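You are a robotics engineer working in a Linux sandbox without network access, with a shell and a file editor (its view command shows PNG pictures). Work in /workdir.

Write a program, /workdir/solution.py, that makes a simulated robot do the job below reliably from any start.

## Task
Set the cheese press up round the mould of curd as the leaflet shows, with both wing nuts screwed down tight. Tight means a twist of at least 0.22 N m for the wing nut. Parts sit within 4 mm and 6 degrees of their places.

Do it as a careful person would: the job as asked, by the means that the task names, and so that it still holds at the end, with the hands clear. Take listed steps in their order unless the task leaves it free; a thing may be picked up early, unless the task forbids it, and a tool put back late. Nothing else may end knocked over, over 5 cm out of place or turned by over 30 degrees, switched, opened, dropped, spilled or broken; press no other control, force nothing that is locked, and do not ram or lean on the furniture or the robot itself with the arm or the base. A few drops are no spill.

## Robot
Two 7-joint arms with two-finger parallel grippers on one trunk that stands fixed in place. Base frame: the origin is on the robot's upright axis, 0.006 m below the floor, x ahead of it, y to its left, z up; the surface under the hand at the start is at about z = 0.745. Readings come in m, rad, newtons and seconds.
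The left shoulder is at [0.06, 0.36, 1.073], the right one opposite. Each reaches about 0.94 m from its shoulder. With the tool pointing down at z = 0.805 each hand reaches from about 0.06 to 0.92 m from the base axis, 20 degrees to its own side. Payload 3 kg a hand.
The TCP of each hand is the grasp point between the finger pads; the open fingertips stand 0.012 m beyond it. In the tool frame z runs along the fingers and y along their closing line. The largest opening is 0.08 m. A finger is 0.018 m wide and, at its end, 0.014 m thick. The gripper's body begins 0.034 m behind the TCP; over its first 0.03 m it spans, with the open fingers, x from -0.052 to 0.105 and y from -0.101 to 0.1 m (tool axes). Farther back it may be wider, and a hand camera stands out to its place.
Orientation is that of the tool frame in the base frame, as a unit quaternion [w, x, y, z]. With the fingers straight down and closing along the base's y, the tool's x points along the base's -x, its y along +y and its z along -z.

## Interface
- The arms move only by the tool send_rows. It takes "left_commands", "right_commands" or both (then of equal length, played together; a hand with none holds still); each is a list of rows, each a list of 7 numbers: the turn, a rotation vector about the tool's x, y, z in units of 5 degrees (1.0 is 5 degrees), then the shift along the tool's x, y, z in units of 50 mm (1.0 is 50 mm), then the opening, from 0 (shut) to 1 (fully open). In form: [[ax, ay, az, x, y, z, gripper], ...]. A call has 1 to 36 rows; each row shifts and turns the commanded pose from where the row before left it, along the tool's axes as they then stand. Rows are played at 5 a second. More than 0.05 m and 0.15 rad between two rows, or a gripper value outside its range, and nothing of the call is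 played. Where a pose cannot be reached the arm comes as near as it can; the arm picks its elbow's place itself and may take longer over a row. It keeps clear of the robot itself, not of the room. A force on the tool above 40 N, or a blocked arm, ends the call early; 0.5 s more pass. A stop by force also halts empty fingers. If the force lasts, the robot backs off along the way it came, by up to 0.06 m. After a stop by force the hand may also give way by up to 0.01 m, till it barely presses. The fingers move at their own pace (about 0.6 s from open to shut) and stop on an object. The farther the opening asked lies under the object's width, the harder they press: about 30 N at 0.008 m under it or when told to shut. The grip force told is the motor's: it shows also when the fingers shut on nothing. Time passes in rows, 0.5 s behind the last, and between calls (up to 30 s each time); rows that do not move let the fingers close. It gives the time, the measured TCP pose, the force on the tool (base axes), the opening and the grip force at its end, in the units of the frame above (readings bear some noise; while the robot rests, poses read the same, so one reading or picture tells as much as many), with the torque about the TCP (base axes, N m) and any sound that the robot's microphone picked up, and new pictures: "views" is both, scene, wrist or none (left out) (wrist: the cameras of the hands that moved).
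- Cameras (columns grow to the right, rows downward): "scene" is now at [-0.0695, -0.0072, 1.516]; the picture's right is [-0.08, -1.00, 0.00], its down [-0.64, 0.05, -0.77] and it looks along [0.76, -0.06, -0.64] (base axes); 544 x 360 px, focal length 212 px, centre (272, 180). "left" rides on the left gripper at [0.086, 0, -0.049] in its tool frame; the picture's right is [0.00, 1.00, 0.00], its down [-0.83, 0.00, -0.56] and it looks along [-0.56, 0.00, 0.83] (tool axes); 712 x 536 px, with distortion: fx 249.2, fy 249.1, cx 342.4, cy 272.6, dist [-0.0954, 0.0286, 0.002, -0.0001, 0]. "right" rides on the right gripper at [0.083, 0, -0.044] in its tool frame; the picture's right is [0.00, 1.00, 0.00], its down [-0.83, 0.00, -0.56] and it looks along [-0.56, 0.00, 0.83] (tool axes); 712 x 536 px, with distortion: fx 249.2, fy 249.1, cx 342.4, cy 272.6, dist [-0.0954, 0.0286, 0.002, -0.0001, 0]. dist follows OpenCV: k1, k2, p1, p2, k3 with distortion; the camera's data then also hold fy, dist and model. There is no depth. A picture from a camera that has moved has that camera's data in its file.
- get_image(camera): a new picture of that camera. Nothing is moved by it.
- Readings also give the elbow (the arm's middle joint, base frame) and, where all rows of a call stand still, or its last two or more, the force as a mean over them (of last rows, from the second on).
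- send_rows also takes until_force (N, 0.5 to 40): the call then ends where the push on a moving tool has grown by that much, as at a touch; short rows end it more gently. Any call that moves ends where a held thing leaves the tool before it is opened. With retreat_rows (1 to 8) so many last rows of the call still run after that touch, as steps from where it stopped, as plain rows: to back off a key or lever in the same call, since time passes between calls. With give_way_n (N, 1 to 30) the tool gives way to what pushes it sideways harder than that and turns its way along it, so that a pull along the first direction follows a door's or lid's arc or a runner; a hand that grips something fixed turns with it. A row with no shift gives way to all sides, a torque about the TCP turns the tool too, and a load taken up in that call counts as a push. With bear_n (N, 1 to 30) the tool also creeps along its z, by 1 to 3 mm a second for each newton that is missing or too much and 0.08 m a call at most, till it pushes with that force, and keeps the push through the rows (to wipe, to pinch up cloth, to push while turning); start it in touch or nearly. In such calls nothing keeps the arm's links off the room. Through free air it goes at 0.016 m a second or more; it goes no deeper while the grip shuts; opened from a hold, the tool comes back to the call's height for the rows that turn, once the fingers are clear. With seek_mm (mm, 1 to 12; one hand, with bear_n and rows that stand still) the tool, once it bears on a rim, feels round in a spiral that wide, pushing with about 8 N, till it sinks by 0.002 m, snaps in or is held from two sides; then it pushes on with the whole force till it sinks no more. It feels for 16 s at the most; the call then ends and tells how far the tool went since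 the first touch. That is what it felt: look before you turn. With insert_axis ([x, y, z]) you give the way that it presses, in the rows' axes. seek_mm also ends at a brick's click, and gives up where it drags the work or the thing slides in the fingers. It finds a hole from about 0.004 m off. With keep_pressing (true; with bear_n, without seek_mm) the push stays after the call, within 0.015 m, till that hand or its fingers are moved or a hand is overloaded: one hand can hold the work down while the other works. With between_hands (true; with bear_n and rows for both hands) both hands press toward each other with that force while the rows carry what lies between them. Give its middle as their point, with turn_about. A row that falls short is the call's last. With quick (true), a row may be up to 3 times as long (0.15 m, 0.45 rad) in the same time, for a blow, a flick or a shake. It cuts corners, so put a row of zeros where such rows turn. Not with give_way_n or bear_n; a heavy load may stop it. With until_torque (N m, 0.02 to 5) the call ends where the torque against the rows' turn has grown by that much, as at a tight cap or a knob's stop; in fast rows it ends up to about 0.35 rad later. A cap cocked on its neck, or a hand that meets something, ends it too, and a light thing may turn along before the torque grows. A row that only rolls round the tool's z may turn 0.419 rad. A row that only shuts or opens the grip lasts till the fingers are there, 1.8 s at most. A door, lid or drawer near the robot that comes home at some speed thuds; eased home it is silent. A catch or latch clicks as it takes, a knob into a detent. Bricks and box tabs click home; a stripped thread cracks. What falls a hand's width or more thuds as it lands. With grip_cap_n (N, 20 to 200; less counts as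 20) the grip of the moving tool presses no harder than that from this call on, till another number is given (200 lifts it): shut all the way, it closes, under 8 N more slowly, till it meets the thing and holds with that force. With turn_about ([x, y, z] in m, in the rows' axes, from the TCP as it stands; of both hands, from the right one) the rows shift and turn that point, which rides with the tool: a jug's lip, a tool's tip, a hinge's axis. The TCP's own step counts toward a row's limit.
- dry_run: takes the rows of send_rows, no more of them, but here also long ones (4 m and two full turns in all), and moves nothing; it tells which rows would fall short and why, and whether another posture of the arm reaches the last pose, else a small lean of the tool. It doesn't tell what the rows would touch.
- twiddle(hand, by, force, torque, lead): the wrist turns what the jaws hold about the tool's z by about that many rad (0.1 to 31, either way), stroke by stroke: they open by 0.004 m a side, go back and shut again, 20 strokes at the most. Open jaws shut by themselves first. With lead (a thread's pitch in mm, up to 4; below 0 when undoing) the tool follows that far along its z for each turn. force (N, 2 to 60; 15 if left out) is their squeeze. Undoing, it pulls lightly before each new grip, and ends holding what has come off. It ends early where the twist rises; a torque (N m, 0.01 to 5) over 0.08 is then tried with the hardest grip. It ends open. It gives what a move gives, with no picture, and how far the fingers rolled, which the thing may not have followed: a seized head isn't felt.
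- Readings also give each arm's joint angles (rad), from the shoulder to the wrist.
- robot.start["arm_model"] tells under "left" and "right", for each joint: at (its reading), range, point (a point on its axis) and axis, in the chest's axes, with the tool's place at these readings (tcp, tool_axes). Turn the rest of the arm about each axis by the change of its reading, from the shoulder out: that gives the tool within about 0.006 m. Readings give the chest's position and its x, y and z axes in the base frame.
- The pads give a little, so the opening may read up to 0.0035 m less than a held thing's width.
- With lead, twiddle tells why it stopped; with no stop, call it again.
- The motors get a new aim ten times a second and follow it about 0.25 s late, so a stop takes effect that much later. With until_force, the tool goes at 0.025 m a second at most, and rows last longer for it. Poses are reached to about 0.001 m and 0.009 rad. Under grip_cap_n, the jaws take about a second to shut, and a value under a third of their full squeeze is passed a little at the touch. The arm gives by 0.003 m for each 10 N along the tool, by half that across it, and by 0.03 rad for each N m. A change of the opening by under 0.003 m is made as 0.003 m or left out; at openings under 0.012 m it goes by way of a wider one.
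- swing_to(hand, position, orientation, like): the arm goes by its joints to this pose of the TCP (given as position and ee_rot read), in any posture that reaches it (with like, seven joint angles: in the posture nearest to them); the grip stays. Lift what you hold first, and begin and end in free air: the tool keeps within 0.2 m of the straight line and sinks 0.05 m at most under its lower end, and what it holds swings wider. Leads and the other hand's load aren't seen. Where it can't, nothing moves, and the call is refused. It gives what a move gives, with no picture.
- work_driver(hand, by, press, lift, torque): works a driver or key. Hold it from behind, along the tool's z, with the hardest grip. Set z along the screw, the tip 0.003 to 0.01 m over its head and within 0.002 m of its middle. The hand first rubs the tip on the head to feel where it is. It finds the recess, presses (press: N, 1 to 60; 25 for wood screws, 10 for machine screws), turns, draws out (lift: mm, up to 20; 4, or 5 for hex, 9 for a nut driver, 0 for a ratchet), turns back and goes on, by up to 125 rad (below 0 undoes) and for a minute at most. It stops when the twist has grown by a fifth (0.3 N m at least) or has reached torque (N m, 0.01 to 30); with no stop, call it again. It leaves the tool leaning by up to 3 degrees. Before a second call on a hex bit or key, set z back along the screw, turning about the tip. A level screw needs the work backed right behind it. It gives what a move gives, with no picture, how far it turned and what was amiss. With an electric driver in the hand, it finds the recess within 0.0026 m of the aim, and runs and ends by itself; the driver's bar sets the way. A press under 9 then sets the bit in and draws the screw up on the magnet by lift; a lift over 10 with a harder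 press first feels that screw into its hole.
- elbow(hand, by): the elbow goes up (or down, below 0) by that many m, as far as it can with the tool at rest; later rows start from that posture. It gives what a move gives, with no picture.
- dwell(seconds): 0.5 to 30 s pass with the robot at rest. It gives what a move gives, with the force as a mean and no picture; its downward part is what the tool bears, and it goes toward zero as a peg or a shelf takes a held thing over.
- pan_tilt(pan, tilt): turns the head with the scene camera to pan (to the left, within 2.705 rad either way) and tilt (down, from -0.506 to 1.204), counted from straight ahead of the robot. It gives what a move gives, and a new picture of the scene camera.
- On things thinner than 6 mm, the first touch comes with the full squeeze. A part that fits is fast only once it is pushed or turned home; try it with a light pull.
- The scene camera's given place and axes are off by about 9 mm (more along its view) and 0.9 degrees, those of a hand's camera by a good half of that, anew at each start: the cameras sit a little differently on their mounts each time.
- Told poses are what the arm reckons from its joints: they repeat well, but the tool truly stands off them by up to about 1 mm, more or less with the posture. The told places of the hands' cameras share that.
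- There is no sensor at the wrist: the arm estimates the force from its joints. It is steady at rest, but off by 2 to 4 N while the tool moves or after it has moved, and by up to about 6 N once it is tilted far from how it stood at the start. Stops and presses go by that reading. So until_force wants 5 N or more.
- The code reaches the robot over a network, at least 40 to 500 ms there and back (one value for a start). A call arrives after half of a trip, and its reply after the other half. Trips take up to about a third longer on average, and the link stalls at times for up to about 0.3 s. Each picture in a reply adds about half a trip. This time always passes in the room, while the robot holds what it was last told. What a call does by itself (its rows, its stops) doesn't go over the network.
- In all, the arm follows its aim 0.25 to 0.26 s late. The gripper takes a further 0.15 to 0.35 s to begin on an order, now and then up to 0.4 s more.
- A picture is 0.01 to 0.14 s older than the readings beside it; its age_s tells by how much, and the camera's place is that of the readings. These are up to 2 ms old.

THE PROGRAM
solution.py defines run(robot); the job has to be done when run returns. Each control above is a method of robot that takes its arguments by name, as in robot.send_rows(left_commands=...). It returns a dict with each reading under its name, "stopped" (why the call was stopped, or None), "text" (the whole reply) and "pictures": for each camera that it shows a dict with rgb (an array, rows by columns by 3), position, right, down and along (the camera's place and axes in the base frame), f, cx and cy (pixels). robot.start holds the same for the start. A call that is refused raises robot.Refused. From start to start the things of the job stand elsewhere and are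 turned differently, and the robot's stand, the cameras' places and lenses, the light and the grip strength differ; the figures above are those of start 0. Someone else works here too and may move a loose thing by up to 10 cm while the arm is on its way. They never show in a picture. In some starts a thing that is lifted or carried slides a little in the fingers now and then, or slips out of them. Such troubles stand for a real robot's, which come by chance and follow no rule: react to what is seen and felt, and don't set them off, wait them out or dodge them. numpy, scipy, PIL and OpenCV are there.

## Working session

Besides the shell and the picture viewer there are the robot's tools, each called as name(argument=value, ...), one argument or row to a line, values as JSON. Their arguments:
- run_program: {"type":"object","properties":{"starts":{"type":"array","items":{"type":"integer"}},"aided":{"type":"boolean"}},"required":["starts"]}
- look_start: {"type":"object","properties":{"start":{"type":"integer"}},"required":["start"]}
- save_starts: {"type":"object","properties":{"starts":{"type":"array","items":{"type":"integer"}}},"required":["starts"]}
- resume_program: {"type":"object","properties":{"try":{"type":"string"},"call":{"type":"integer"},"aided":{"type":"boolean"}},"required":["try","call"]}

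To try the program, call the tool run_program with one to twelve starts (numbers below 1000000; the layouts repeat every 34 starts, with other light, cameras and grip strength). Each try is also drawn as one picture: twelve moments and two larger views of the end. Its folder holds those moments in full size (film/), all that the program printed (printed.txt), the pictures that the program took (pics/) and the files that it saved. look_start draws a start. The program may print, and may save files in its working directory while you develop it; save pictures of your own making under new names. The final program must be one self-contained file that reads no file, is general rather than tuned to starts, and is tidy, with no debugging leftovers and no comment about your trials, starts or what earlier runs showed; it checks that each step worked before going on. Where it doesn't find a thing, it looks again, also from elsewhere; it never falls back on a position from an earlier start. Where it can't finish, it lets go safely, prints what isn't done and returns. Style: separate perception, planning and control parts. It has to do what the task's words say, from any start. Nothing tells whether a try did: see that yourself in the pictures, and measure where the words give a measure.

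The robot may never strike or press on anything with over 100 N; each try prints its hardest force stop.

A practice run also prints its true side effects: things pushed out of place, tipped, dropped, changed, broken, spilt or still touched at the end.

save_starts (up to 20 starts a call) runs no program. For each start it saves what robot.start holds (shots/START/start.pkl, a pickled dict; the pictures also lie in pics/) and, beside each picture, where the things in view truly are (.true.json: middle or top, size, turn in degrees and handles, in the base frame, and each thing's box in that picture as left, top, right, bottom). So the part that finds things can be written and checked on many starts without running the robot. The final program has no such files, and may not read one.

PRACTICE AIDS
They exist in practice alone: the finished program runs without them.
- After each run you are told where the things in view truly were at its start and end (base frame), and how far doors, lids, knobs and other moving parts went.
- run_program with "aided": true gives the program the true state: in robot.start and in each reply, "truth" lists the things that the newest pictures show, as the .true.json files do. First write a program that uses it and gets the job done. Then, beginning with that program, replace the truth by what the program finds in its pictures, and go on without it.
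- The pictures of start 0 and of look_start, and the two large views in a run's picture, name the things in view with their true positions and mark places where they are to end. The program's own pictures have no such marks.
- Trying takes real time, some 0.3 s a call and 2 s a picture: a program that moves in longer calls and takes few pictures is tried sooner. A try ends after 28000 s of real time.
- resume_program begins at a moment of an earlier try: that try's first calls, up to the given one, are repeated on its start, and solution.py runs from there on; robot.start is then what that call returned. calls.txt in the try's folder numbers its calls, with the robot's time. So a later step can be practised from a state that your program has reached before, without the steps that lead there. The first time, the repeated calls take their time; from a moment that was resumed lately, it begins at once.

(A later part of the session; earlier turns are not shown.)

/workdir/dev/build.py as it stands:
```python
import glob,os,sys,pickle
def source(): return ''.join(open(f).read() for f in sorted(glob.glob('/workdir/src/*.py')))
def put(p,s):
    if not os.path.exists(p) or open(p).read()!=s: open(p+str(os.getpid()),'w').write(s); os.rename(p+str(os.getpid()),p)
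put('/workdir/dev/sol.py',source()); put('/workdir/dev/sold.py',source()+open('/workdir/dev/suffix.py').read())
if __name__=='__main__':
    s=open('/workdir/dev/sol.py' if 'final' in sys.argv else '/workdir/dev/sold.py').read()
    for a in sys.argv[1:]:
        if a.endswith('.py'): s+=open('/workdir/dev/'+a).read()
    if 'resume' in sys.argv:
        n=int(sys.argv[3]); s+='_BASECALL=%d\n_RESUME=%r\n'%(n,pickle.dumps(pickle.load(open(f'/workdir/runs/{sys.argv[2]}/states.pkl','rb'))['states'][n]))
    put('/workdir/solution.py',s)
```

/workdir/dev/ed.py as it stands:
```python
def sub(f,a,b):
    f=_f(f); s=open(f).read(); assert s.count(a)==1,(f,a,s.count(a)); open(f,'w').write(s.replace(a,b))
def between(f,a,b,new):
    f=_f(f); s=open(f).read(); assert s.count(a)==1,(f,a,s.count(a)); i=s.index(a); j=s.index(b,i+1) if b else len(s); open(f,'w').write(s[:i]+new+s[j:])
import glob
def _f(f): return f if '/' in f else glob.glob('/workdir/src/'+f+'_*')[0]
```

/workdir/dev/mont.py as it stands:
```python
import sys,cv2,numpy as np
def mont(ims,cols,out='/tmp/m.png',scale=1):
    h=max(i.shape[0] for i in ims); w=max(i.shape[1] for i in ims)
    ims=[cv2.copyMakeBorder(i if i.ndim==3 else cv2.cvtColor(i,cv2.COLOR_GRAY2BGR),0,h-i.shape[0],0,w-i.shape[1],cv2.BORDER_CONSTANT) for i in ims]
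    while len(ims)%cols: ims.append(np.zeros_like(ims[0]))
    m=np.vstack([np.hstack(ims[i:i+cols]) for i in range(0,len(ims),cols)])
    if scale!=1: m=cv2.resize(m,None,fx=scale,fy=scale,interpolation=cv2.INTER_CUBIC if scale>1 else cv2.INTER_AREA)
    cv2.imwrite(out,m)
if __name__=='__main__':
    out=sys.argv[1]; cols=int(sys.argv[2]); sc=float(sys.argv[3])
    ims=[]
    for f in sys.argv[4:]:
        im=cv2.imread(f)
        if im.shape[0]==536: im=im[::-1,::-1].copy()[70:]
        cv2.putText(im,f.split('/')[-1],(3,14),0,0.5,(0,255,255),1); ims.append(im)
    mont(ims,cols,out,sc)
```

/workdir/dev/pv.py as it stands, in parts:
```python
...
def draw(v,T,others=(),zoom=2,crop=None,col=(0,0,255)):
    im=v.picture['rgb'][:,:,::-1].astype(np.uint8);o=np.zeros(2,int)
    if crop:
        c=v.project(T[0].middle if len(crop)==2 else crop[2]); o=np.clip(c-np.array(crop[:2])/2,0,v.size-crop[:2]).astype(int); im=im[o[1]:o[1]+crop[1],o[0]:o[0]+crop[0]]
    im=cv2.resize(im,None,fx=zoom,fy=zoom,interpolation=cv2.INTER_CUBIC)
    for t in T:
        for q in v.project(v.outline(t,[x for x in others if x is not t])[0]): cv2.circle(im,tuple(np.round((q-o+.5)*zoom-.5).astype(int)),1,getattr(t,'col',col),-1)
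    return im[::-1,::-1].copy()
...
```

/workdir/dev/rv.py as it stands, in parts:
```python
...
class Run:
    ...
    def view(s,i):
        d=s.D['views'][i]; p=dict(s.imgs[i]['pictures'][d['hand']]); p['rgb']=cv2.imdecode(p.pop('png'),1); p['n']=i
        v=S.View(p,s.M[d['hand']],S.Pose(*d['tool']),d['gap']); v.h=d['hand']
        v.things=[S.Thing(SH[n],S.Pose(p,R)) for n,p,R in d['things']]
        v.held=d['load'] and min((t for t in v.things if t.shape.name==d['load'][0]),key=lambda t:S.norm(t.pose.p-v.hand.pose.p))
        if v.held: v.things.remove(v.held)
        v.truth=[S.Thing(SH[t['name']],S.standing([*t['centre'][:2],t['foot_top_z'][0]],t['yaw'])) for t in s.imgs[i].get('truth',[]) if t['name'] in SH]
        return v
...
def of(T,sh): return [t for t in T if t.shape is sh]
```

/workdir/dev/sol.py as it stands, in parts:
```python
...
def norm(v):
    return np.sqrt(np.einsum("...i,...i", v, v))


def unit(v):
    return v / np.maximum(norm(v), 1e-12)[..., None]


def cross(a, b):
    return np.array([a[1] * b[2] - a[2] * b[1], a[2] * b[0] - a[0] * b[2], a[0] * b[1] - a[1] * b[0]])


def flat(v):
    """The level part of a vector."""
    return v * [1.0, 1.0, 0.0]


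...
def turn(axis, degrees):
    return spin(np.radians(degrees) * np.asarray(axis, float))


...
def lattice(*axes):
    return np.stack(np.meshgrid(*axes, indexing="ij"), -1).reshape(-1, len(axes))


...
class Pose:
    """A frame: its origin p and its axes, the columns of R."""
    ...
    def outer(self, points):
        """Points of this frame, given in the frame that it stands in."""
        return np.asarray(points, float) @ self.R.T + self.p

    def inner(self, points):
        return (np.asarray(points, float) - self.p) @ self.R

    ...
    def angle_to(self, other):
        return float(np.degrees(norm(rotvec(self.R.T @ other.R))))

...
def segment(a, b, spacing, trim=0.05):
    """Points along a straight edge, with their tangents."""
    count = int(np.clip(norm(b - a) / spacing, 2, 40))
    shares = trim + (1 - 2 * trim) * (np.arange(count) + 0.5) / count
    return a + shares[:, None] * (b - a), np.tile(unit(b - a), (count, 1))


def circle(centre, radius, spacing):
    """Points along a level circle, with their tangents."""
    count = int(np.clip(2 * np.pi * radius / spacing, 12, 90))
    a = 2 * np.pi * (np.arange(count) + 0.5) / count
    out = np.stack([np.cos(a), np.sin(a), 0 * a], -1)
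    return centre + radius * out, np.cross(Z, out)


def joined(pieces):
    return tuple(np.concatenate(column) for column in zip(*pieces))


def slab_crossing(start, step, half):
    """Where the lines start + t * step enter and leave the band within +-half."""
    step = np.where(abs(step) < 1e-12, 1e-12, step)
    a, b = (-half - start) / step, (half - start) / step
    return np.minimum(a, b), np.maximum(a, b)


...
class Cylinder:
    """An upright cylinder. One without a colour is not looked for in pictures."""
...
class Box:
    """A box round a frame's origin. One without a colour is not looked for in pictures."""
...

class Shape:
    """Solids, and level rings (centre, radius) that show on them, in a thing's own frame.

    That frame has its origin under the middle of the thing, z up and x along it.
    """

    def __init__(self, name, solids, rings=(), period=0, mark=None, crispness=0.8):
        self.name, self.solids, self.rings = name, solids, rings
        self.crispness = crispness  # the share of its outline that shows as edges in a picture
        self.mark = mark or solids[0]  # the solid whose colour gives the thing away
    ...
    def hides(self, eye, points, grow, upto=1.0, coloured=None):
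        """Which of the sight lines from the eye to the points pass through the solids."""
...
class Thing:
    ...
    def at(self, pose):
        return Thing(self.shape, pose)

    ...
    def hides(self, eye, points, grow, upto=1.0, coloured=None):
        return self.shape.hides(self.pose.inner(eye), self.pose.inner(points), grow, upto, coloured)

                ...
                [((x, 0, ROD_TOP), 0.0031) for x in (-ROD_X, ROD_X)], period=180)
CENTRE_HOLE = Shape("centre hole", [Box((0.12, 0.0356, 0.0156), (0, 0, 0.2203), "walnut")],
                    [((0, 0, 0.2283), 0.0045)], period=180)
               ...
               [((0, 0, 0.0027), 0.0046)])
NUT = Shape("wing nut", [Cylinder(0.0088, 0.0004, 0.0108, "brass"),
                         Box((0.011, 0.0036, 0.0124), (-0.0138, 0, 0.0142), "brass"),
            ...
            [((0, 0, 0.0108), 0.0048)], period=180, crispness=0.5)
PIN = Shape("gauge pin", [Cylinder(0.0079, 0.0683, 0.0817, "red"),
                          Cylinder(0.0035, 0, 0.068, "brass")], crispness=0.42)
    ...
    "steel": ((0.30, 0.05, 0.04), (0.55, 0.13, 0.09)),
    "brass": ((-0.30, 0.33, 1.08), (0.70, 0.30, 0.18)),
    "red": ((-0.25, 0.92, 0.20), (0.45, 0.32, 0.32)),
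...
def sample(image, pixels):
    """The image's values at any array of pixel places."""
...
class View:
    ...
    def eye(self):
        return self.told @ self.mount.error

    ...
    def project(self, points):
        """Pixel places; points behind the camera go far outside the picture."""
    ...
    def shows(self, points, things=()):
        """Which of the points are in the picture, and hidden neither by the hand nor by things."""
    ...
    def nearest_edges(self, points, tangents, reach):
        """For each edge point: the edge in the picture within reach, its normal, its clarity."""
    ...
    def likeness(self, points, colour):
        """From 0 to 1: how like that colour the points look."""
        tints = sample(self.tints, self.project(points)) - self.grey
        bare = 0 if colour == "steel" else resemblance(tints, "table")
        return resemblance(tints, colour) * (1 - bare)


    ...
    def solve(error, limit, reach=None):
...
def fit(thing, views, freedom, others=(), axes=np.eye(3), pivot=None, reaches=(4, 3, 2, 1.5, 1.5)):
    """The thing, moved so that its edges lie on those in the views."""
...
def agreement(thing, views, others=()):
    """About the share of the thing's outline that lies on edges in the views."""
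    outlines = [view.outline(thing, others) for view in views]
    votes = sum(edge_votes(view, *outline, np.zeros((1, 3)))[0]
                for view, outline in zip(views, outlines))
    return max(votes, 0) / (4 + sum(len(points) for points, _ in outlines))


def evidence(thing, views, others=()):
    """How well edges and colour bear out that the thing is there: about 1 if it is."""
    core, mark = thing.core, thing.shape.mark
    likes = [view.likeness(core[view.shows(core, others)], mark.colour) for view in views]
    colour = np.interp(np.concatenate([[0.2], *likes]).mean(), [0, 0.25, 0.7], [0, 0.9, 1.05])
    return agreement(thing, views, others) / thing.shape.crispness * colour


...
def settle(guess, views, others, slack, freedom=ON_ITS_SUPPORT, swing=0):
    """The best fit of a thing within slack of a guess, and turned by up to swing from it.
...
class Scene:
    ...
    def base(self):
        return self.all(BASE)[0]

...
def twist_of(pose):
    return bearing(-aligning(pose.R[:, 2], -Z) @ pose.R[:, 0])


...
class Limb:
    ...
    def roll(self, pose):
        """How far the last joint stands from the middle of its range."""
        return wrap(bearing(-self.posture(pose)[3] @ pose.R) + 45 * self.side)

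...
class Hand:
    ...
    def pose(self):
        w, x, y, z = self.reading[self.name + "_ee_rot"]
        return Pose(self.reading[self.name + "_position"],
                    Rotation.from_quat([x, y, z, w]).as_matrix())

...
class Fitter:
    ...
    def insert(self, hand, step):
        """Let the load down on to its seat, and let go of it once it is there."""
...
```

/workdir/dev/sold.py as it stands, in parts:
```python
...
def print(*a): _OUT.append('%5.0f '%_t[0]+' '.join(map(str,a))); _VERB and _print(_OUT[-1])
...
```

```bash
cd /workdir/dev && cat > tl <<'E'
#!/bin/bash
# tightening in short
for r in "$@"; do echo "## $r"; W=400 ./lg $r | sed -n '/== tighten/,/== install/p' | sed 's/np.float64(\([0-9.]*\))/\1/g' | awk '
/screw_down/{printf "\n%s %s:",$1,$NF; next}
/measure wing/{match($0,/\[[0-9]+\]/); n=substr($0,RSTART+1,RLENGTH-2); match($0,/ev [0-9.]+/); printf " %s:%s",n,substr($0,RSTART+3,RLENGTH-3); next}
/  screw /{s=$0; gsub(/[^0-9. -]/,"",s); split(s,a," "); printf " | S%s at %s (%s/%s)",a[2],a[3],a[7],a[10]; next}
/twiddle/{match($0,/rolled: [0-9.]+/); printf " r%.1f%s",substr($0,RSTART+8,RLENGTH-8)/6.283,($0~/stopped/?"!":""); next}
/squeeze/{printf " Q%s",$NF; next}
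/Looking/{printf " {LOOK}"}' ; echo; done
E
chmod +x tl; ./tl 023_start{3,4,5,10,11,13,14,15,16,17,18,19} | cut -c1-420
```

```text
## 023_start3

622 False: 113:1.10 114:0.96 | S2.5 at 238.0 (238.1/238.1) r2.5 115:1.00 116:1.07 117:0.98 | S2.5 at 235.5 (238.1/236.1) r2.5 118:0.97 119:1.04 120:1.04 | S1.3 at 233.2 (238.1/233.1) r1.3 121:0.89
849 True: 122:1.01 123:0.99 | S2.5 at 237.9 (238.1/232.1) r2.5 124:0.96 125:1.08 126:0.98 | S2.5 at 234.0 (235.1/232.1) r2.5 127:0.97 128:1.03 129:0.91 {LOOK}
1133 False: 143:1.03 144:0.82 | S0.1 at 230.5 (233.1/232.1) r0.1 145:0.89
1192 True: 146:1.03 147:0.91 | S2.5 at 232.6 (233.1/232.1) r2.4 148:0.88 149:1.05 150:0.87 | S2.5 at 231.0 (230.1/232.1) r1.0! 151:0.80 Q0.65 152:0.79
1377 True: 153:1.04 154:1.00 | S2.5 at 231.7 (230.1/232.1) r1.4! 155:0.73 Q0.60 156:0.80
## 023_start4

782 False: 123:1.15 124:0.97 | S2.5 at 237.9 (238.5/238.5) r2.5 125:1.04 126:1.07 127:0.98 | S2.5 at 236.3 (238.5/235.5) r2.5 128:1.00 129:1.18 130:0.95 | S1.9 at 233.8 (238.5/233.5) r1.9 131:0.95
1038 True: 132:1.07 133:1.06 | S2.5 at 238.2 (238.5/231.5) r2.5 134:1.02 135:1.20 136:1.06 | S2.5 at 235.5 (235.5/231.5) r2.5 137:0.85 138:1.06 139:1.15 | S2.5 at 232.7 (233.5/231.5) r2.5 140:1.02 141:1.13 142:1.07 | S2.5 at 231.1 (231.5/231.5) r0.9! 143:0.93 Q0.47 144:0.84
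1398 True: 145:1.10 146:0.93 | S2.5 at 232.8 (230.5/232.5) r1.1! 147:0.51 Q0.33 148:0.69 149:1.02 150:0.81 | S2.5 at 234.5 (230.5/231.5) r0.7! {LOOK}
self.screw_down(nut, tight):
_wrap(Fitter,'screw_down',lambda screw_down',_mm(n.pose.p),t)):
## 023_start5

687 False: 121:1.22 122:1.01 | S2.5 at 236.9 (238.0/238.0) r2.5 123:1.05 124:1.13 125:1.08 | S2.5 at 234.7 (238.0/235.0) r2.2 126:0.89 127:1.09 128:0.96 | S1.1 at 232.8 (238.0/233.0) r1.1 129:0.86
936 True: 130:1.06 131:0.99 | S2.5 at 237.5 (238.0/232.0) r2.3 132:0.96 133:1.00 134:1.01 | S2.5 at 235.2 (235.0/232.0) r2.5 135:0.81 136:1.07 137:0.99 | S2.5 at 234.1 (233.0/232.0) r2.5 138:0.82 139:1.05 140:0.91 | S2.5 at 230.9 (230.0/232.0) r1.2! 141:0.86 Q0.64 142:0.78
1282 True: 143:1.06 144:0.94 | S2.5 at 232.0 (229.0/232.0) r1.3! 145:0.82 Q0.58 146:0.83
## 023_start10

569 False: 104:1.23 105:0.97 | S2.5 at 238.3 (238.1/238.1) r2.2 106:1.00 107:1.10 108:0.92 | S2.5 at 236.1 (238.1/236.1) r2.5 109:0.95 110:1.02 111:0.98 | S1.6 at 233.5 (238.1/233.1) r1.6 112:0.94
803 True: 113:1.08 114:0.98 | S2.5 at 236.7 (238.1/232.1) r2.3 115:1.10 116:1.04 117:1.10 | S2.5 at 235.2 (236.1/232.1) r2.5 118:0.88 119:1.01 120:0.98 | S2.5 at 232.5 (233.1/232.1) r2.5 121:1.02 122:1.01 123:1.06 | S2.5 at 231.0 (231.1/232.1) r0.7! 124:1.04 Q0.68 125:0.85
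1133 True: 126:1.14 127:0.88 | S2.5 at 233.0 (230.1/232.1) r1.0! 128:1.00 Q0.72 129:0.79
## 023_start11

920 False: 169:1.18 170:1.04 | S2.5 at 238.1 (239.5/239.5) r2.5 171:1.02 172:1.14 173:1.07 | S2.5 at 236.1 (239.5/236.5) r2.5 174:0.85 175:1.03 176:0.94 | S2.1 at 234.1 (239.5/234.5) r2.1 177:0.88
1171 True: 178:1.16 179:1.12 | S2.5 at 238.1 (239.5/232.5) r2.3 180:1.05 181:1.09 182:1.15 | S2.5 at 235.9 (236.5/232.5) r2.5 183:1.08 184:1.06 185:1.03 | S2.5 at 233.9 (234.5/232.5) r2.5 186:0.97 187:1.20 188:0.92 | S2.5 at 231.1 (231.5/232.5) r0.5! 189:0.83 Q0.55 190:0.91
1494 True: 191:1.09 192:0.93 | S2.5 at 231.8 (231.5/232.5) r1.1 193:0.90 194:1.12 195:0.83 | S2.5 at 231.5 (231.5/231.5) r0.6! 196:0.79 Q0.55 197:0.86
## 023_start13

656 False: 118:0.89 119:0.84 | S2.5 at 238.5 (238.4/238.4) r2.5 120:0.66 121:1.03 122:0.82 | S2.5 at 235.3 (238.4/236.4) r2.5 123:0.54 124:0.73 125:0.78 | S1.6 at 233.5 (238.4/233.4) r1.6 126:0.57
893 True: 127:1.00 128:0.55 | S2.5 at 237.7 (238.4/232.4) r2.5 129:0.73 130:0.90 131:0.81 | S2.5 at 234.9 (236.4/232.4) r2.5 132:0.74 133:0.82 134:0.67 | S2.5 at 232.8 (233.4/232.4) r2.3 135:0.65 136:0.80 137:0.48 | S2.5 at 230.9 (231.4/232.4) r0.9! 138:0.73 Q0.55 139:0.66
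1246 True: 140:0.77 141:0.71 | S2.5 at 231.9 (230.4/232.4) r0.7! 142:0.58 Q0.39 143:0.62
## 023_start14

790 False: 141:1.30 142:1.17 | S2.5 at 238.4 (238.9/238.9) r2.5 143:1.10 144:1.17 145:1.09 | S2.5 at 236.0 (237.9/235.9) r2.5 146:0.95 147:1.23 148:0.92 | S1.6 at 233.5 (237.9/232.9) r1.6 149:1.06
1044 True: 150:1.20 151:1.19 | S2.5 at 237.8 (237.9/231.9) r2.5 152:1.05 153:1.20 154:1.12 | S2.5 at 235.6 (235.9/231.9) r2.5 155:1.12 156:1.20 157:0.99 | S2.5 at 233.2 (232.9/231.9) r2.5 158:1.10 159:1.22 160:1.03 | S2.5 at 230.7 (230.9/231.9) r0.8! 161:0.82 Q0.57 162:0.75
1385 True: 163:1.19 164:1.00 | S2.5 at 231.0 (229.9/231.9) r1.0! 165:0.85 Q0.53 166:0.97
## 023_start15

607 False: 110:1.25 111:1.14 | S2.5 at 237.8 (238.9/238.9) r2.5 112:1.07 113:1.20 114:0.97 | S2.5 at 235.6 (238.9/235.9) r2.5 115:1.03 116:1.17 117:0.98 | S0.1 at 231.2 (238.9/233.9) r0.1 118:0.96
812 True: 119:1.09 120:1.13 | S2.5 at 239.1 (238.9/232.9) r2.5 121:1.02 122:1.24 123:1.12 | S2.5 at 234.9 (235.9/232.9) r2.5 124:1.04 125:1.27 126:1.06 | S2.5 at 232.0 (233.9/232.9) r2.5 127:0.97 128:0.84 129:0.92 | S2.5 at 232.8 (230.9/232.9) r1.3 130:0.80 131:1.05 132:0.90 | S2.5 at 230.1 (229.9/232.9) r0.6! 133:0.80 Q0.65 134:0.87
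1239 True: 135:1.15 136:0.98 | S2.5 at 233.0 (229.9/232.9) r0.6! 137:1.05 Q0.07 138:1.00 139:1.18 140:0.99 | S2.5 at 230.6 (229.9/232.9) r1.0! 141:1.14 Q0.18 142:1.03 143:1.14 144:0.91 | S2.5 at 230.7 (229.9/230.9) r0.6! 145:0.77 Q0.67 146:0.92
## 023_start16

906 False: 153:1.01 154:0.91 | S2.5 at 238.6 (239.2/239.2) r2.5 155:0.83 156:0.96 157:0.80 | S2.5 at 235.8 (239.2/236.2) r2.5 158:0.89 159:0.95 160:0.76 | S1.4 at 233.3 (239.2/233.2) r1.4 161:0.77
1141 True: 162:0.97 163:0.86 | S2.5 at 238.1 (239.2/232.2) r2.3 164:0.83 165:0.92 166:0.96 | S2.5 at 236.4 (236.2/232.2) r2.5 167:0.82 168:0.90 169:0.73 | S2.5 at 233.4 (234.2/232.2) r2.5 170:0.90 171:0.99 172:0.68 | S2.5 at 232.3 (232.2/232.2) r1.4! 173:0.64 Q0.48 174:0.71
1485 True: 175:1.02 176:0.80 | S2.5 at 232.7 (230.2/232.2) r1.1! 177:0.82 Q0.57 178:0.71 179:0.92 180:0.77 | S2.5 at 234.4 (230.2/231.2) r0.6! {LOOK}
self.screw_down(nut, tight):
_wrap(Fitter,'screw_down',lambda screw_down',_mm(n.pose.p),t)):
## 023_start17

694 False: 111:1.14 112:1.04 | S2.5 at 237.4 (238.1/238.1) r2.5 113:1.05 114:0.98 115:1.05 | S2.5 at 235.0 (238.1/236.1) r2.5 116:0.95 117:1.03 118:0.99 | S0.3 at 231.9 (238.1/233.1) r0.3 119:0.96
910 True: 120:1.10 121:1.13 | S2.5 at 238.2 (238.1/233.1) r2.5 122:0.97 123:1.15 124:1.08 | S2.5 at 235.8 (236.1/233.1) r2.5 125:1.06 126:1.14 127:0.98 | S2.5 at 233.3 (233.1/233.1) r2.5 128:0.88 129:1.16 130:0.90 | S2.5 at 230.7 (231.1/233.1) r0.8! 131:0.58 Q0.74 132:0.79
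1248 True: 133:1.09 134:0.98 | S2.5 at 232.5 (230.1/233.1) r1.2! 135:0.91 Q-0.06 136:0.86 137:1.03 138:0.86 | S2.5 at 230.6 (230.1/231.1) r0.7! 139:0.62 Q0.65 140:0.86 141:1.01 142:0.88 | S2.5 at 229.9 (230.1/231.1) r0.6! 143:0.72 Q0.57 144:0.81
## 023_start18

720 False: 105:1.13 106:1.00 | S2.5 at 237.4 (237.7/237.7) r2.5 107:1.08 108:0.99 109:0.99 | S2.4 at 234.5 (237.7/235.7) r2.4 110:0.99
911 True: 111:1.09 112:1.05 | S2.5 at 237.3 (237.7/232.7) r2.5 113:0.97 114:1.10 115:0.96 | S2.5 at 235.8 (235.7/232.7) r2.5 116:1.01 117:1.07 118:0.93 | S2.5 at 233.6 (232.7/232.7) r2.5 119:0.95 120:1.24 121:0.84 | S2.5 at 230.7 (230.7/232.7) r1.5 122:0.95 123:1.15 124:0.73 | S2.5 at 228.6 (228.7/232.7) r0.8! 125:0.97 Q0.63 126:0.87
1354 True: 127:1.20 128:1.05 | S2.5 at 232.5 (228.7/232.7) r0.3! 129:1.10 Q0.08 130:0.99 131:1.12 132:1.01 | S2.5 at 231.4 (228.7/232.7) r0.4! 133:1.15 Q0.07 134:0.97 135:1.21 136:1.05 | S2.5 at 231.7 (228.7/231.7) r0.4! 137:1.07 Q0.15 138:0.95 139:1.17 140:1.05 | S2.5 at 231.2 (228.7/230.7) r0.6! 141:1.06 Q0.22 142:0.88 143:0.96 144:0.92 | S2.5 at 230.1 (228.7/230.7) r0.6! 145:0.71 Q0.50 146:0.91
## 023_start19

786 False: 117:1.12 118:1.06 | S2.5 at 236.4 (238.0/238.0) r2.4 119:0.89 120:1.00 121:0.95 | S2.1 at 234.1 (238.0/236.0) r2.1 122:0.87
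964 True: 123:0.85 124:0.67 | S2.5 at 238.9 (238.0/234.0) r2.2 125:0.60 126:0.81 127:0.54 | S2.5 at 236.4 (236.0/234.0) r2.3 128:0.67 129:0.81 130:0.50 | S2.5 at 234.7 (233.0/234.0) r2.5 131:0.58 132:0.80 133:0.50 | S2.5 at 231.8 (231.0/234.0) r2.0 134:0.45 135:0.76 136:0.50 | S2.5 at 229.8 (229.0/234.0) r1.1 {LOOK}
1503 False: 151:1.03 152:0.88 | S0.8 at 232.5 (228.0/234.0) r0.8 153:1.04
1596 True: 154:0.65 {LOOK}
1729 False: 169:1.02 170:0.84 | S1.0 at 232.8 (228.0/233.0) r1.0 171:0.95
1837 True: 172:0.69 {LOOK}
1971 False: 187:0.99 188:0.89 | S0.1 at 231.6 (228.0/233.0) r0.1 189:0.89
2026 True: 190:0.65 {LOOK}
2159 False: 205:1.12 206:0.87 | S0.1 at 230.3 (228.0/233.0) r0.1 207:0.85
2223 True: 208:0.66 {LOOK}
2356 False: 223:1.01 224:0.75 | S0.1 at 231.2 (228.0/233.0) r0.1 225:0.82
2412 True: 226:0.66
```

```bash
cd /workdir/dev && cat > /tmp/a.py <<'E'
from rv import *
ims=[]
for r,I in (('023_start19',(135,136,137,155)),('023_start13',(128,137)),('023_start4',(147,151)),('023_start16',(178,181)),('023_start17',(131,)),('023_start3',(129,))):
    R=Run(r)
    for i in I:
        v=R.view(i); t=min(of(v.truth,S.NUT),key=lambda t:S.norm(t.pose.p-v.hand.pose.p)); o=[x for x in v.things if x.shape is not S.NUT]
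        core=t.core; print(r,i,'ag %.2f'%S.agreement(t,[v],o),'ag0 %.2f'%S.agreement(t,[v]),'like %.2f'%v.likeness(core,'brass').mean(), 'ev %.2f'%S.evidence(t,[v],o),np.median(S.sample(v.tints,v.project(core))-v.grey,0))
        ims.append(draw(v,[],o,3,crop=(110,100,t.middle)))
mont(ims,4)
E
PYTHONPATH=. python /tmp/a.py
```

```text
Traceback (most recent call last):
  File "/tmp/a.py", line 1, in <module>
    from rv import *
  File "/workdir/dev/rv.py", line 2, in <module>
    import build, sol as S, numpy as np, pickle, glob, cv2, sys, time
  File "/workdir/dev/sol.py", line 14, in <module>
    import cv2
ModuleNotFoundError: No module named 'cv2'
```

View /tmp/m.png

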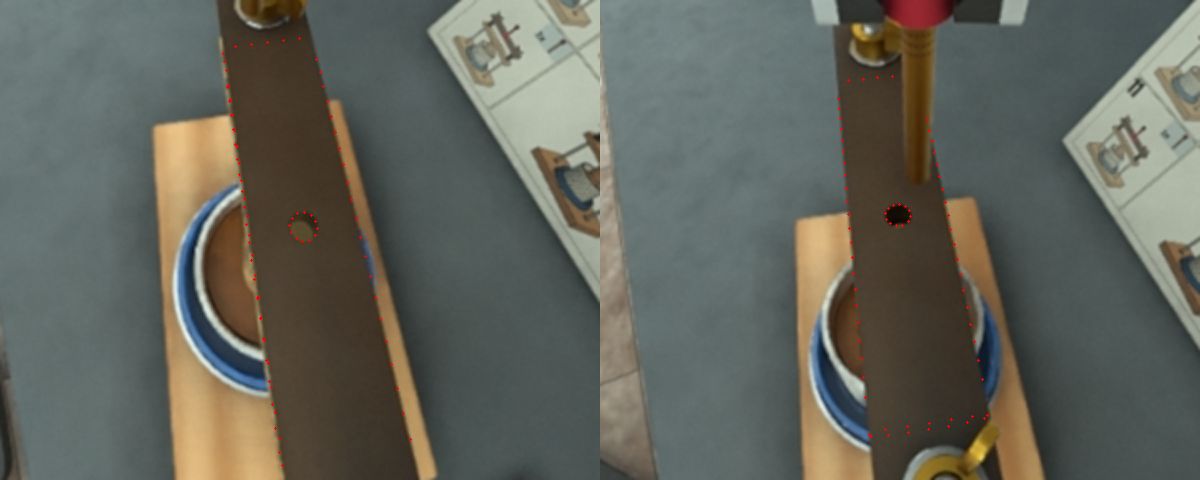

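```bash
cd /workdir/dev && python - < /tmp/a.py
```

```text
023_start19 135 ag 0.44 ag0 0.44 like 0.16 ev 0.51 [-0.43  0.35  0.53]
023_start19 136 ag 0.37 ag0 0.38 like 0.14 ev 0.42 [-0.16  0.34  0.54]
023_start19 137 ag 0.30 ag0 0.32 like 0.09 ev 0.24 [-0.34  0.32  0.45]
023_start19 155 ag 0.24 ag0 0.25 like 0.10 ev 0.20 [-0.1   0.29  0.48]
023_start13 128 ag 0.49 ag0 0.49 like 0.15 ev 0.54 [-0.07  0.25  0.53]
023_start13 137 ag 0.42 ag0 0.43 like 0.14 ev 0.47 [-0.03  0.25  0.56]
023_start4 147 ag 0.41 ag0 0.39 like 0.13 ev 0.38 [-0.92  0.34  1.6 ]
023_start4 151 ag 0.42 ag0 0.40 like 0.19 ev 0.57 [-0.85  0.33  1.61]
023_start16 178 ag 0.38 ag0 0.39 like 0.35 ev 0.72 [-0.34  0.29  0.72]
023_start16 181 ag 0.37 ag0 0.38 like 0.38 ev 0.70 [-0.6   0.33  0.75]
023_start17 131 ag 0.34 ag0 0.33 like 0.37 ev 0.64 [-0.42  0.47  0.91]
023_start3 129 ag 0.38 ag0 0.38 like 0.28 ev 0.70 [-0.09  0.23  0.67]
```

View /tmp/m.png

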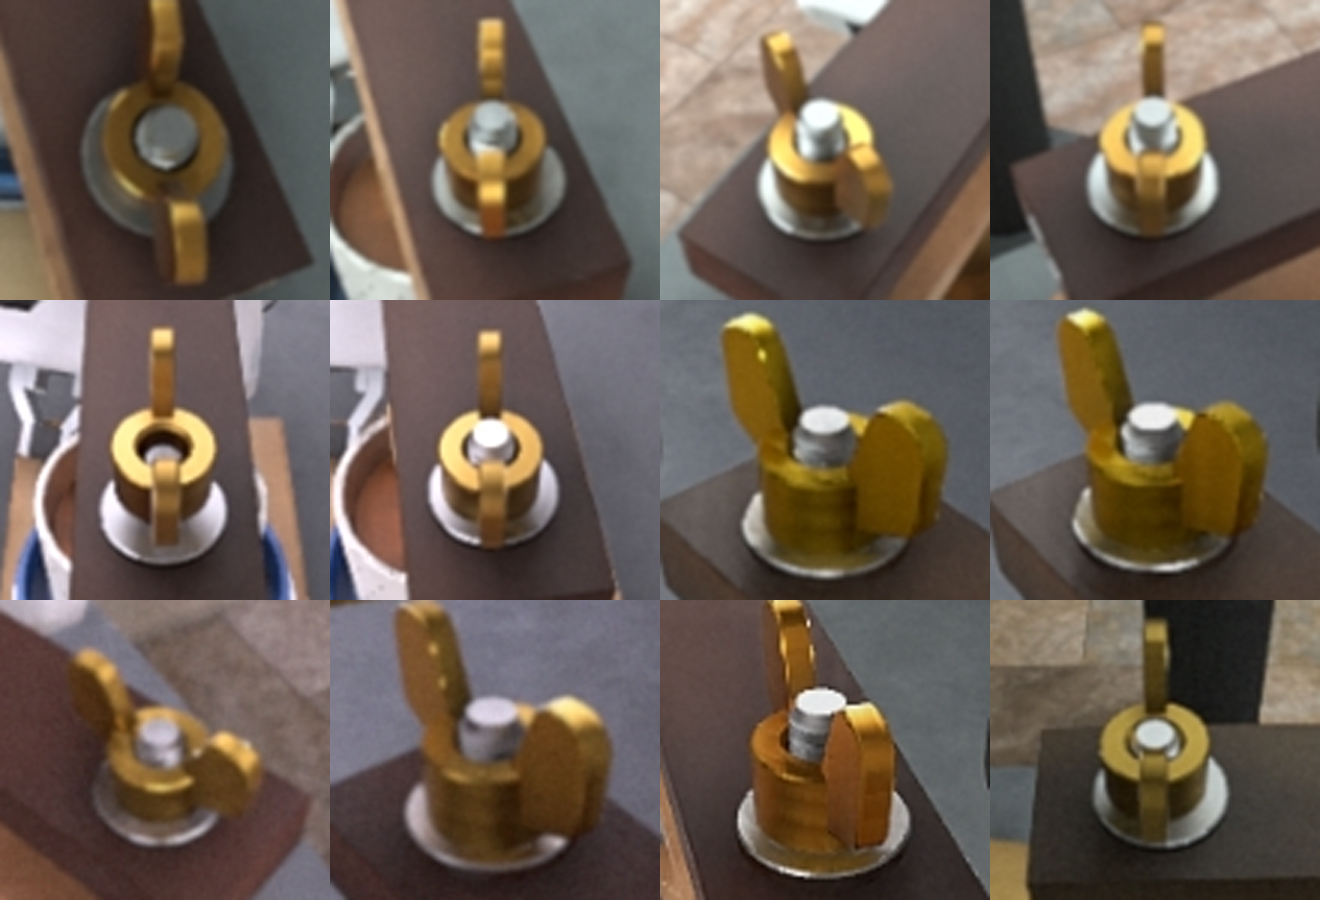

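```bash
cd /workdir/dev && cat > nutset.py <<'E'
"all views of a nut from near, with truth"
from rv import *
import os
def nutset(runs=[f'023_start{s}' for s in (3,4,5,10,11,13,14,15,16,17,18,19)]):
    for r in runs:
        R=Run(r); out=[]
        for i,d in enumerate(R.D['views']):
            T=[t for t in R.imgs[i].get('truth',[]) if t['name']=='wing nut' and S.norm(np.array(t['centre'])-d['tool'][0])<.11 and t['tilt']==0]
            if T and not d['load']:
                v=R.view(i); v.i=i; v.nut=min(of(v.truth,S.NUT),key=lambda t:S.norm(t.pose.p-v.hand.pose.p)); v.est=min(of(v.things,S.NUT),key=lambda t:S.norm(t.pose.p-v.nut.pose.p))
                v.base=of(v.things,S.BASE)[0]; v.high=v.nut.pose.p[2]>v.base.pose.p[2]+.1; v.others=[t for t in v.things if t is not v.est]; out.append(v)
        yield r,out
E
python - <<'E'
from nutset import *
C=[]
for r,V in nutset():
    for hi in (0,1):
        t=np.array([np.median(S.sample(v.tints,v.project(v.nut.core))-v.grey,0) for v in V if v.high==hi and v.shows(v.nut.core).mean()>.8]); print(r if not hi else '',len(t),t.min(0),t.max(0),end='\n' if hi else ' |')
    for v in V:
        e=v.nut.pose.inner(v.eye.p); C.append((abs(e[1])/S.norm(e)**2*(v.shows(v.nut.core).mean()>.9),r,v))
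C.sort(key=lambda c:-c[0]); ims=[]
for c,r,v in C[:6]:
    e=v.nut.pose.inner(v.eye.p); k=10
    P=S.lattice(np.arange(26*k,-4*k,-1)/k/1000,np.arange(-22*k,22*k)/k/1000); P=np.c_[P[:,1],np.full(len(P),np.sign(e[1])*.0018),P[:,0]]
    im=S.sample(v.picture['rgb'].astype(np.float32),v.project(v.nut.pose.outer(P))).reshape(30*k,44*k,3)[:,:,::-1].clip(0,255).astype(np.uint8).copy()
    for x in range(-20,21,5):
        for z in range(0,26,5): cv2.circle(im,((x+22)*k,(26-z)*k),1,(255,255,0),-1)
    ims.append(im); print(r,v.i,e*1000)
mont(ims,3)
E
```

```text
023_start3 12 [-0.7   0.26  0.71] [-0.26  0.46  0.96] | 35 [-0.69  0.22  0.65] [-0.02  0.38  0.78]
023_start4 11 [-0.84  0.24  1.27] [-0.27  0.46  1.66] | 32 [-0.92  0.2   1.07] [-0.17  0.34  1.61]
023_start5 11 [-0.85  0.31  0.8 ] [-0.2   0.52  1.1 ] | 29 [-0.64  0.25  0.67] [-0.15  0.33  0.88]
023_start10 12 [-0.73  0.26  0.84] [-0.25  0.49  1.23] | 29 [-0.51  0.24  0.75] [-0.09  0.32  0.91]
023_start11 12 [-0.98  0.26  0.95] [-0.24  0.51  1.36] | 31 [-0.82  0.22  0.72] [-0.13  0.34  1.04]
023_start13 10 [-0.29  0.27  0.58] [-0.    0.33  0.67] | 28 [-0.42  0.25  0.52] [-0.02  0.33  0.64]
023_start14 13 [-0.99  0.25  1.11] [-0.33  0.58  1.62] | 38 [-0.65  0.25  0.79] [-0.05  0.35  1.3 ]
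023_start15 11 [-1.04  0.37  0.94] [-0.29  0.66  1.38] | 39 [-0.81  0.29  0.76] [-0.3   0.48  1.26]
023_start16 11 [-0.71  0.28  0.64] [-0.08  0.5   0.79] | 32 [-0.6   0.24  0.59] [0.08 0.33 0.75]
023_start17 10 [-0.68  0.43  0.87] [-0.26  0.58  1.09] | 36 [-0.84  0.37  0.78] [-0.07  0.55  1.15]
023_start18 9 [-0.77  0.27  1.31] [-0.2   0.37  1.76] | 44 [-0.8   0.2   1.07] [-0.12  0.3   1.46]
023_start19 11 [-0.45  0.38  0.63] [-0.15  0.44  0.93] | 58 [-0.49  0.28  0.45] [-0.1   0.44  0.86]
023_start11 196 [ 67.76 -61.54  70.09]
023_start4 147 [ 70.06 -56.43  65.86]
023_start11 189 [-69.3   54.58  66.22]
023_start14 165 [ 65.18 -46.68  64.4 ]
023_start18 145 [ 75.36 -50.62  57.44]
023_start5 145 [ 67.88 -48.14  64.28]
```

View /tmp/m.png

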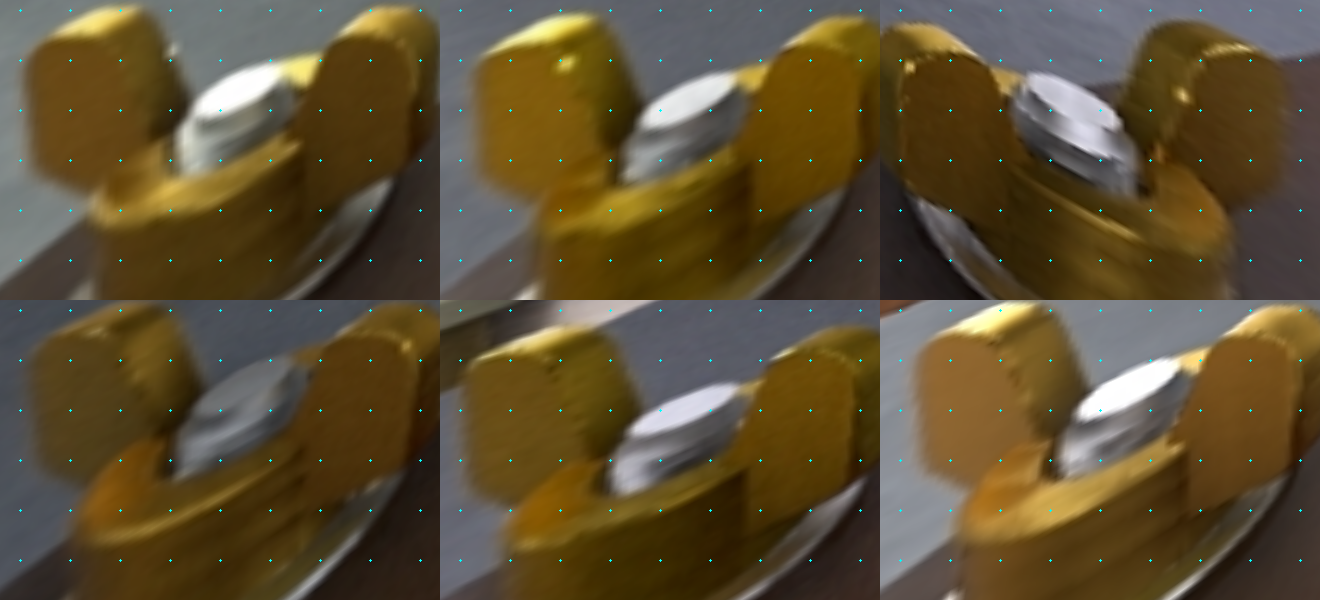

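```bash
cd /workdir/dev && python - <<'E'
from ed import *
sub('a','''class Shape:
''','''class Plate:
    """An upright plate with a convex outline (x, z)."""

    def __init__(self, outline, thickness, colour):
        self.faces = np.array([np.insert(outline, 1, y, axis=1) for y in (-thickness / 2, thickness / 2)])
        self.sides = np.roll(self.faces[0], -1, axis=0) - self.faces[0]
        self.normals, self.colour = np.vstack([unit(np.cross(self.sides, Y)), Y]).T, colour
        reach = np.vstack(self.faces) @ self.normals
        self.half = np.ptp(reach, axis=0) / 2
        self.middle = reach.min(0) + self.half

    def distance(self, points):
        return (abs(points @ self.normals - self.middle) - self.half).max(-1)

    def crossing(self, eye, points, grow):
        enter, leave = slab_crossing(eye @ self.normals - self.middle, (points - eye) @ self.normals,
                                     self.half + grow)
        return enter.max(-1), leave.min(-1)

    def edges(self, eye, spacing):
        return [segment(corner, corner + side, spacing)
                for face in self.faces for corner, side in zip(face, self.sides)]

    def skin(self, spacing):
        return np.vstack(self.faces)


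class Shape:
''')
between('b','NUT = Shape(','PIN = Shape','''WING = np.array([(8.2, 4.5), (18.2, 10), (19.4, 18.5), (17.5, 21.3), (13, 21.5), (10, 18.5), (7.5, 11)])
NUT = Shape("wing nut", [Cylinder(0.0088, 0.0004, 0.0108, "brass"),
                         *(Plate(WING * [side, 1] / 1000, 0.0036, "brass") for side in (-1, 1))],
            [((0, 0, 0.0108), 0.0048)], period=180, crispness=0.5)
''')
E
cat > /tmp/a.py <<'E'
from nutset import *
from scipy.optimize import minimize
V=[v for r,W in nutset() for v in W[::5]]
print(len(V))
def mk(p):
    W=p[:14].reshape(7,2)
    return S.Shape('wing nut',[S.Cylinder(p[14]/1e3,p[15]/1e3,p[16]/1e3,'brass'),*(S.Plate(W*[s,1]/1e3,p[17]/1e3,'brass') for s in (-1,1))],[((0,0,p[16]/1e3),p[18]/1e3)],period=180)
old=S.Shape("wing nut", [S.Cylinder(0.0088, 0.0004, 0.0108, "brass"),S.Box((0.011, 0.0036, 0.0124), (-0.0138, 0, 0.0142), "brass"),S.Box((0.011, 0.0036, 0.0124), (0.0138, 0, 0.0142), "brass")],[((0, 0, 0.0108), 0.0048)], period=180)
def score(sh):
    F=[S.fit(S.Thing(sh,v.nut.pose),[v],S.ON_ITS_SUPPORT,v.others) for v in V]; a=np.array([S.agreement(f,[v],v.others) for f,v in zip(F,V)])
    e=np.array([S.turn(S.Z,-S.twist_of(v.hand.pose))@(f.pose.p-v.nut.pose.p) for f,v in zip(F,V)])*1e3
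    print('ag %.3f min %.2f'%(a.mean(),a.min()),e.mean(0),e.std(0)); return F
score(old)
p=np.r_[S.WING.ravel(),8.8,.4,10.8,3.6,4.8]
for it in range(4):
    F=score(mk(p)); A=[];B=[]
    sh=mk(p); sp=[mk(p+1e-3*e) for e in np.eye(len(p))]
    def allp(sh,eye):
        pc=[e for s in sh.solids for e in ([(np.linspace(c+.15*d,c+.85*d,4),np.tile(S.unit(d),(4,1))) for f in s.faces for c,d in zip(f,s.sides)] if isinstance(s,S.Plate) else s.edges(eye,1))]
        return S.joined(pc+[S.circle(np.array(c),r,1) for c,r in sh.rings])
    for f,v in zip(F,V):
        eye=f.pose.inner(v.eye.p); P,T=allp(sh,eye); k=~sh.hides(eye,P,-1e-4)&v.shows(f.pose.outer(P),v.others)
        W=f.pose.outer(P[k]); q,n,c=v.nearest_edges(W,T[k]@f.pose.R.T,2.5); px=v.project(W); g=((q-px)*n).sum(1); w=np.sqrt(c/(1+g*g))
        J=np.array([((v.project(f.pose.outer(allp(s,eye)[0][k]))-px)*n).sum(1)/1e-3 for s in sp]).T
        A.append(J*w[:,None]);B.append(g*w)
    A=np.vstack(A);B=np.concatenate(B); p=p+np.linalg.solve(A.T@A+20*np.eye(len(p)),A.T@B); print(p)
score(mk(p))
E
python - < /tmp/a.py
```

```text
118
ag 0.500 min 0.33 [ 0.05 -0.04  0.  ] [0.75 0.44 0.  ]
ag 0.551 min 0.36 [-0.   -0.02  0.  ] [0.73 0.44 0.  ]
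[ 8.35  4.22 18.38  9.5  19.34 18.61 17.46 21.4  12.96 21.75  9.77 18.67  7.24 11.09  8.84  0.3  10.85  3.7   4.73]
ag 0.552 min 0.36 [-0.   -0.03  0.  ] [0.72 0.44 0.  ]
[ 8.5   3.93 18.46  9.03 19.34 18.66 17.42 21.49 12.87 21.92  9.69 18.89  7.04 11.15  8.85  0.28 10.86  3.75  4.68]
ag 0.549 min 0.36 [-0.01 -0.03  0.  ] [0.73 0.44 0.  ]
[ 8.6   3.74 18.52  8.7  19.35 18.72 17.4  21.56 12.78 22.01  9.67 19.13  6.88 11.21  8.86  0.27 10.86  3.77  4.63]
ag 0.546 min 0.37 [-0.01 -0.03  0.  ] [0.74 0.44 0.  ]
[ 8.66  3.63 18.54  8.5  19.37 18.75 17.39 21.6  12.69 22.04  9.68 19.27  6.77 11.25  8.86  0.28 10.85  3.77  4.59]
ag 0.542 min 0.37 [-0.01 -0.03  0.  ] [0.73 0.44 0.  ]
```

```bash
cd /workdir/dev && python - <<'E'
from ed import *
between('b','WING = ','PIN = Shape','''WING = np.array([(8.3, 4.2), (18.4, 9.5), (19.3, 18.6), (17.5, 21.4), (13.0, 21.7), (9.8, 18.7),
                 (7.2, 11.1)]) / 1000
NUT = Shape("wing nut", [Cylinder(0.0088, 0.0003, 0.0108, "brass"),
                         *(Plate(WING * [side, 1], 0.0037, "brass") for side in (-1, 1))],
            [((0, 0, 0.0108), 0.0047)], period=180, crispness=0.52)
''')
sub('c','"brass": ((-0.30, 0.33, 1.08), (0.70, 0.30, 0.18))','"brass": ((-0.35, 0.33, 1.05), (0.70, 0.42, 0.20))')
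sub('b','''CENTRE_HOLE = ''','''ROD_END = Shape("end of a rod", [Cylinder(0.0038, -0.004, -0.0008, "steel")], [((0, 0, 0), 0.0031)])
CENTRE_HOLE = ''')
E
cat > /tmp/a.py <<'E'
from nutset import *
rng=np.random.default_rng(0); E=[]
for r,V in nutset():
    V=[v for v in V if v.high]; s=''
    for a,b in zip(V,V[1:]):
        if b.i!=a.i+1 or not .04<S.norm(S.flat(a.eye.p-b.eye.p))<.09 or a.hand.pose.angle_to(b.hand.pose)>10: continue
        T=b.base.pose.p[2]; g=b.nut.at(b.nut.pose+rng.uniform(-.003,.003)*S.Z); o=b.others
        n=S.settle(g,[a],o,.014); n1=S.fit(n,[a,b],S.UPRIGHT,o)
        n2=S.settle(n,[a,b],o,.004,S.UPRIGHT,1)
        rod=S.Thing(S.ROD_END,S.Pose(S.flat(n2.pose.p)+(T+S.ROD_TOP)*S.Z)); rod=S.settle(rod,[a,b],[n2],.002,S.UPRIGHT)
        z3=n2.pose.p[2]-rod.pose.p[2]+T+S.ROD_TOP
        e=[1e3*(z-b.nut.pose.p[2]) for z in (n1.pose.p[2],n2.pose.p[2],z3)]; E.append([1e3*(b.nut.pose.p[2]-T),*e,S.evidence(n2,[b],o)]); s+=' %.0f:%.1f/%.1f/%.1f'%tuple(E[-1][:4])
    print(r[9:],s)
E=np.array(E); print(E.mean(0),E.std(0),E.min(0),E.max(0)); L=E[E[:,0]<236.6]; print(L.mean(0),L.std(0))
E
python - < /tmp/a.py
```

```text
3  238:0.9/0.8/2.8 236:-0.7/-0.7/-3.8 233:-0.7/-0.8/-2.2 238:0.7/0.8/2.8 235:-1.3/-1.3/1.8 233:-0.7/-3.5/-3.1 232:-1.1/-1.1/0.5 233:0.1/0.1/0.5 230:1.0/1.0/1.1 232:-0.3/-0.3/0.5
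4  239:-0.3/-0.3/1.7 236:0.5/0.6/0.1 234:0.0/0.1/0.1 239:-0.0/0.0/2.0 236:0.1/0.1/0.7 234:-0.5/-0.5/-0.3 232:-0.2/-0.3/0.2 233:-0.0/-0.0/0.1 232:0.1/0.1/0.4
5  238:-0.5/-0.5/1.5 235:-0.4/-0.4/0.2 233:-0.0/0.0/-0.6 238:0.2/0.2/2.2 235:0.4/0.3/1.3 233:1.0/1.0/1.1 230:0.9/1.1/1.2 232:0.3/0.2/0.8
10  238:0.8/0.6/2.6 236:-0.1/-0.1/-2.1 233:0.3/0.3/-2.4 238:-0.6/-0.6/-2.6 236:-0.8/-0.8/0.6 233:-0.3/-0.3/-1.5 231:-0.1/-0.1/0.4 232:1.0/1.0/0.8
11  239:-0.8/-0.8/1.2 236:-0.1/-0.2/-1.0 234:-0.3/-0.3/-2.2 239:-0.9/-0.9/1.1 236:-0.3/-0.3/0.3 234:-0.3/-0.3/-0.8 231:-0.4/-0.4/0.2 232:-0.7/-0.7/0.2 231:0.0/0.0/-0.3
13  238:0.5/0.5/2.5 236:-0.9/-1.0/-0.1 233:0.1/0.0/0.4 238:-0.3/-0.4/2.5 236:-1.1/-1.1/-0.2 236:-1.3/-1.4/-1.2 233:1.1/-0.5/-0.5 233:-0.3/-0.3/0.5 231:-0.5/-0.5/0.1 232:-0.5/-0.6/-0.5
14  239:0.1/0.1/2.1 236:0.1/0.1/-0.5 233:0.8/0.7/1.0 238:0.8/0.8/2.8 236:-0.1/-0.1/0.1 233:0.4/0.4/0.6 231:-0.0/-0.0/1.1 232:-0.3/-0.3/0.7
15  239:-1.2/-1.2/1.5 236:-0.3/-0.3/-1.0 234:-2.4/-3.1/-1.4 239:0.4/0.4/2.4 236:-1.1/-1.1/-1.3 234:-1.8/-1.8/0.5 231:0.0/0.0/-0.0 230:-2.1/-2.1/-0.6 233:-0.0/-0.0/-0.4 233:-1.4/-1.5/-0.8 231:-0.3/-0.3/0.6
16  239:0.8/0.3/2.3 236:-0.7/-0.7/-1.4 233:0.0/0.0/0.1 239:-1.0/-1.0/1.0 236:-0.0/-0.2/-0.4 234:-0.2/-0.2/-0.3 232:0.2/0.2/-0.3 232:0.6/0.6/0.4 231:0.6/0.6/0.7
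17  238:0.0/0.0/2.6 236:-0.9/-1.0/-0.8 233:-1.0/-1.0/-0.7 238:0.4/0.3/2.3 236:0.0/0.0/0.3 233:0.5/0.5/0.6 231:-0.1/-0.1/0.0 233:-0.5/-0.5/1.3 231:-0.6/-1.0/-0.3 231:-1.0/-1.1/0.3
18  238:0.4/0.4/2.4 236:-1.0/-1.0/-0.6 238:0.0/0.0/1.3 236:0.0/0.0/0.6 233:1.0/1.0/1.6 231:-0.1/-0.0/0.8 229:0.2/0.2/0.2 233:0.1/0.0/0.8 233:-1.7/-1.7/0.0 232:0.3/0.3/0.9 231:0.8/0.8/1.6 231:-0.4/-0.4/0.9
19  238:-1.4/-1.4/-1.2 236:-1.9/-1.9/-1.8 238:1.5/1.5/3.5 236:0.7/0.7/0.6 233:1.6/1.6/-0.4 231:1.0/0.8/0.3 229:0.8/0.8/0.4 234:-1.4/-1.3/-4.6 228:0.6/0.6/0.2 233:-0.4/-0.4/-0.1 228:0.5/0.5/0.5 233:-1.3/-1.2/-0.2 228:0.6/0.6/0.2 233:-2.6/-2.6/-0.6 228:1.0/1.0/0.0 233:-1.5/-1.5/-1.3 228:1.0/1.0/0.4
[234.04  -0.17  -0.23   0.27   1.02] [2.96 0.81 0.87 1.36 0.13] [228.    -2.62  -3.49  -4.57   0.61] [239.48   1.58   1.55   3.5    1.3 ]
[232.97  -0.22  -0.28  -0.11   1.  ] [2.24 0.82 0.9  1.08 0.13]
```

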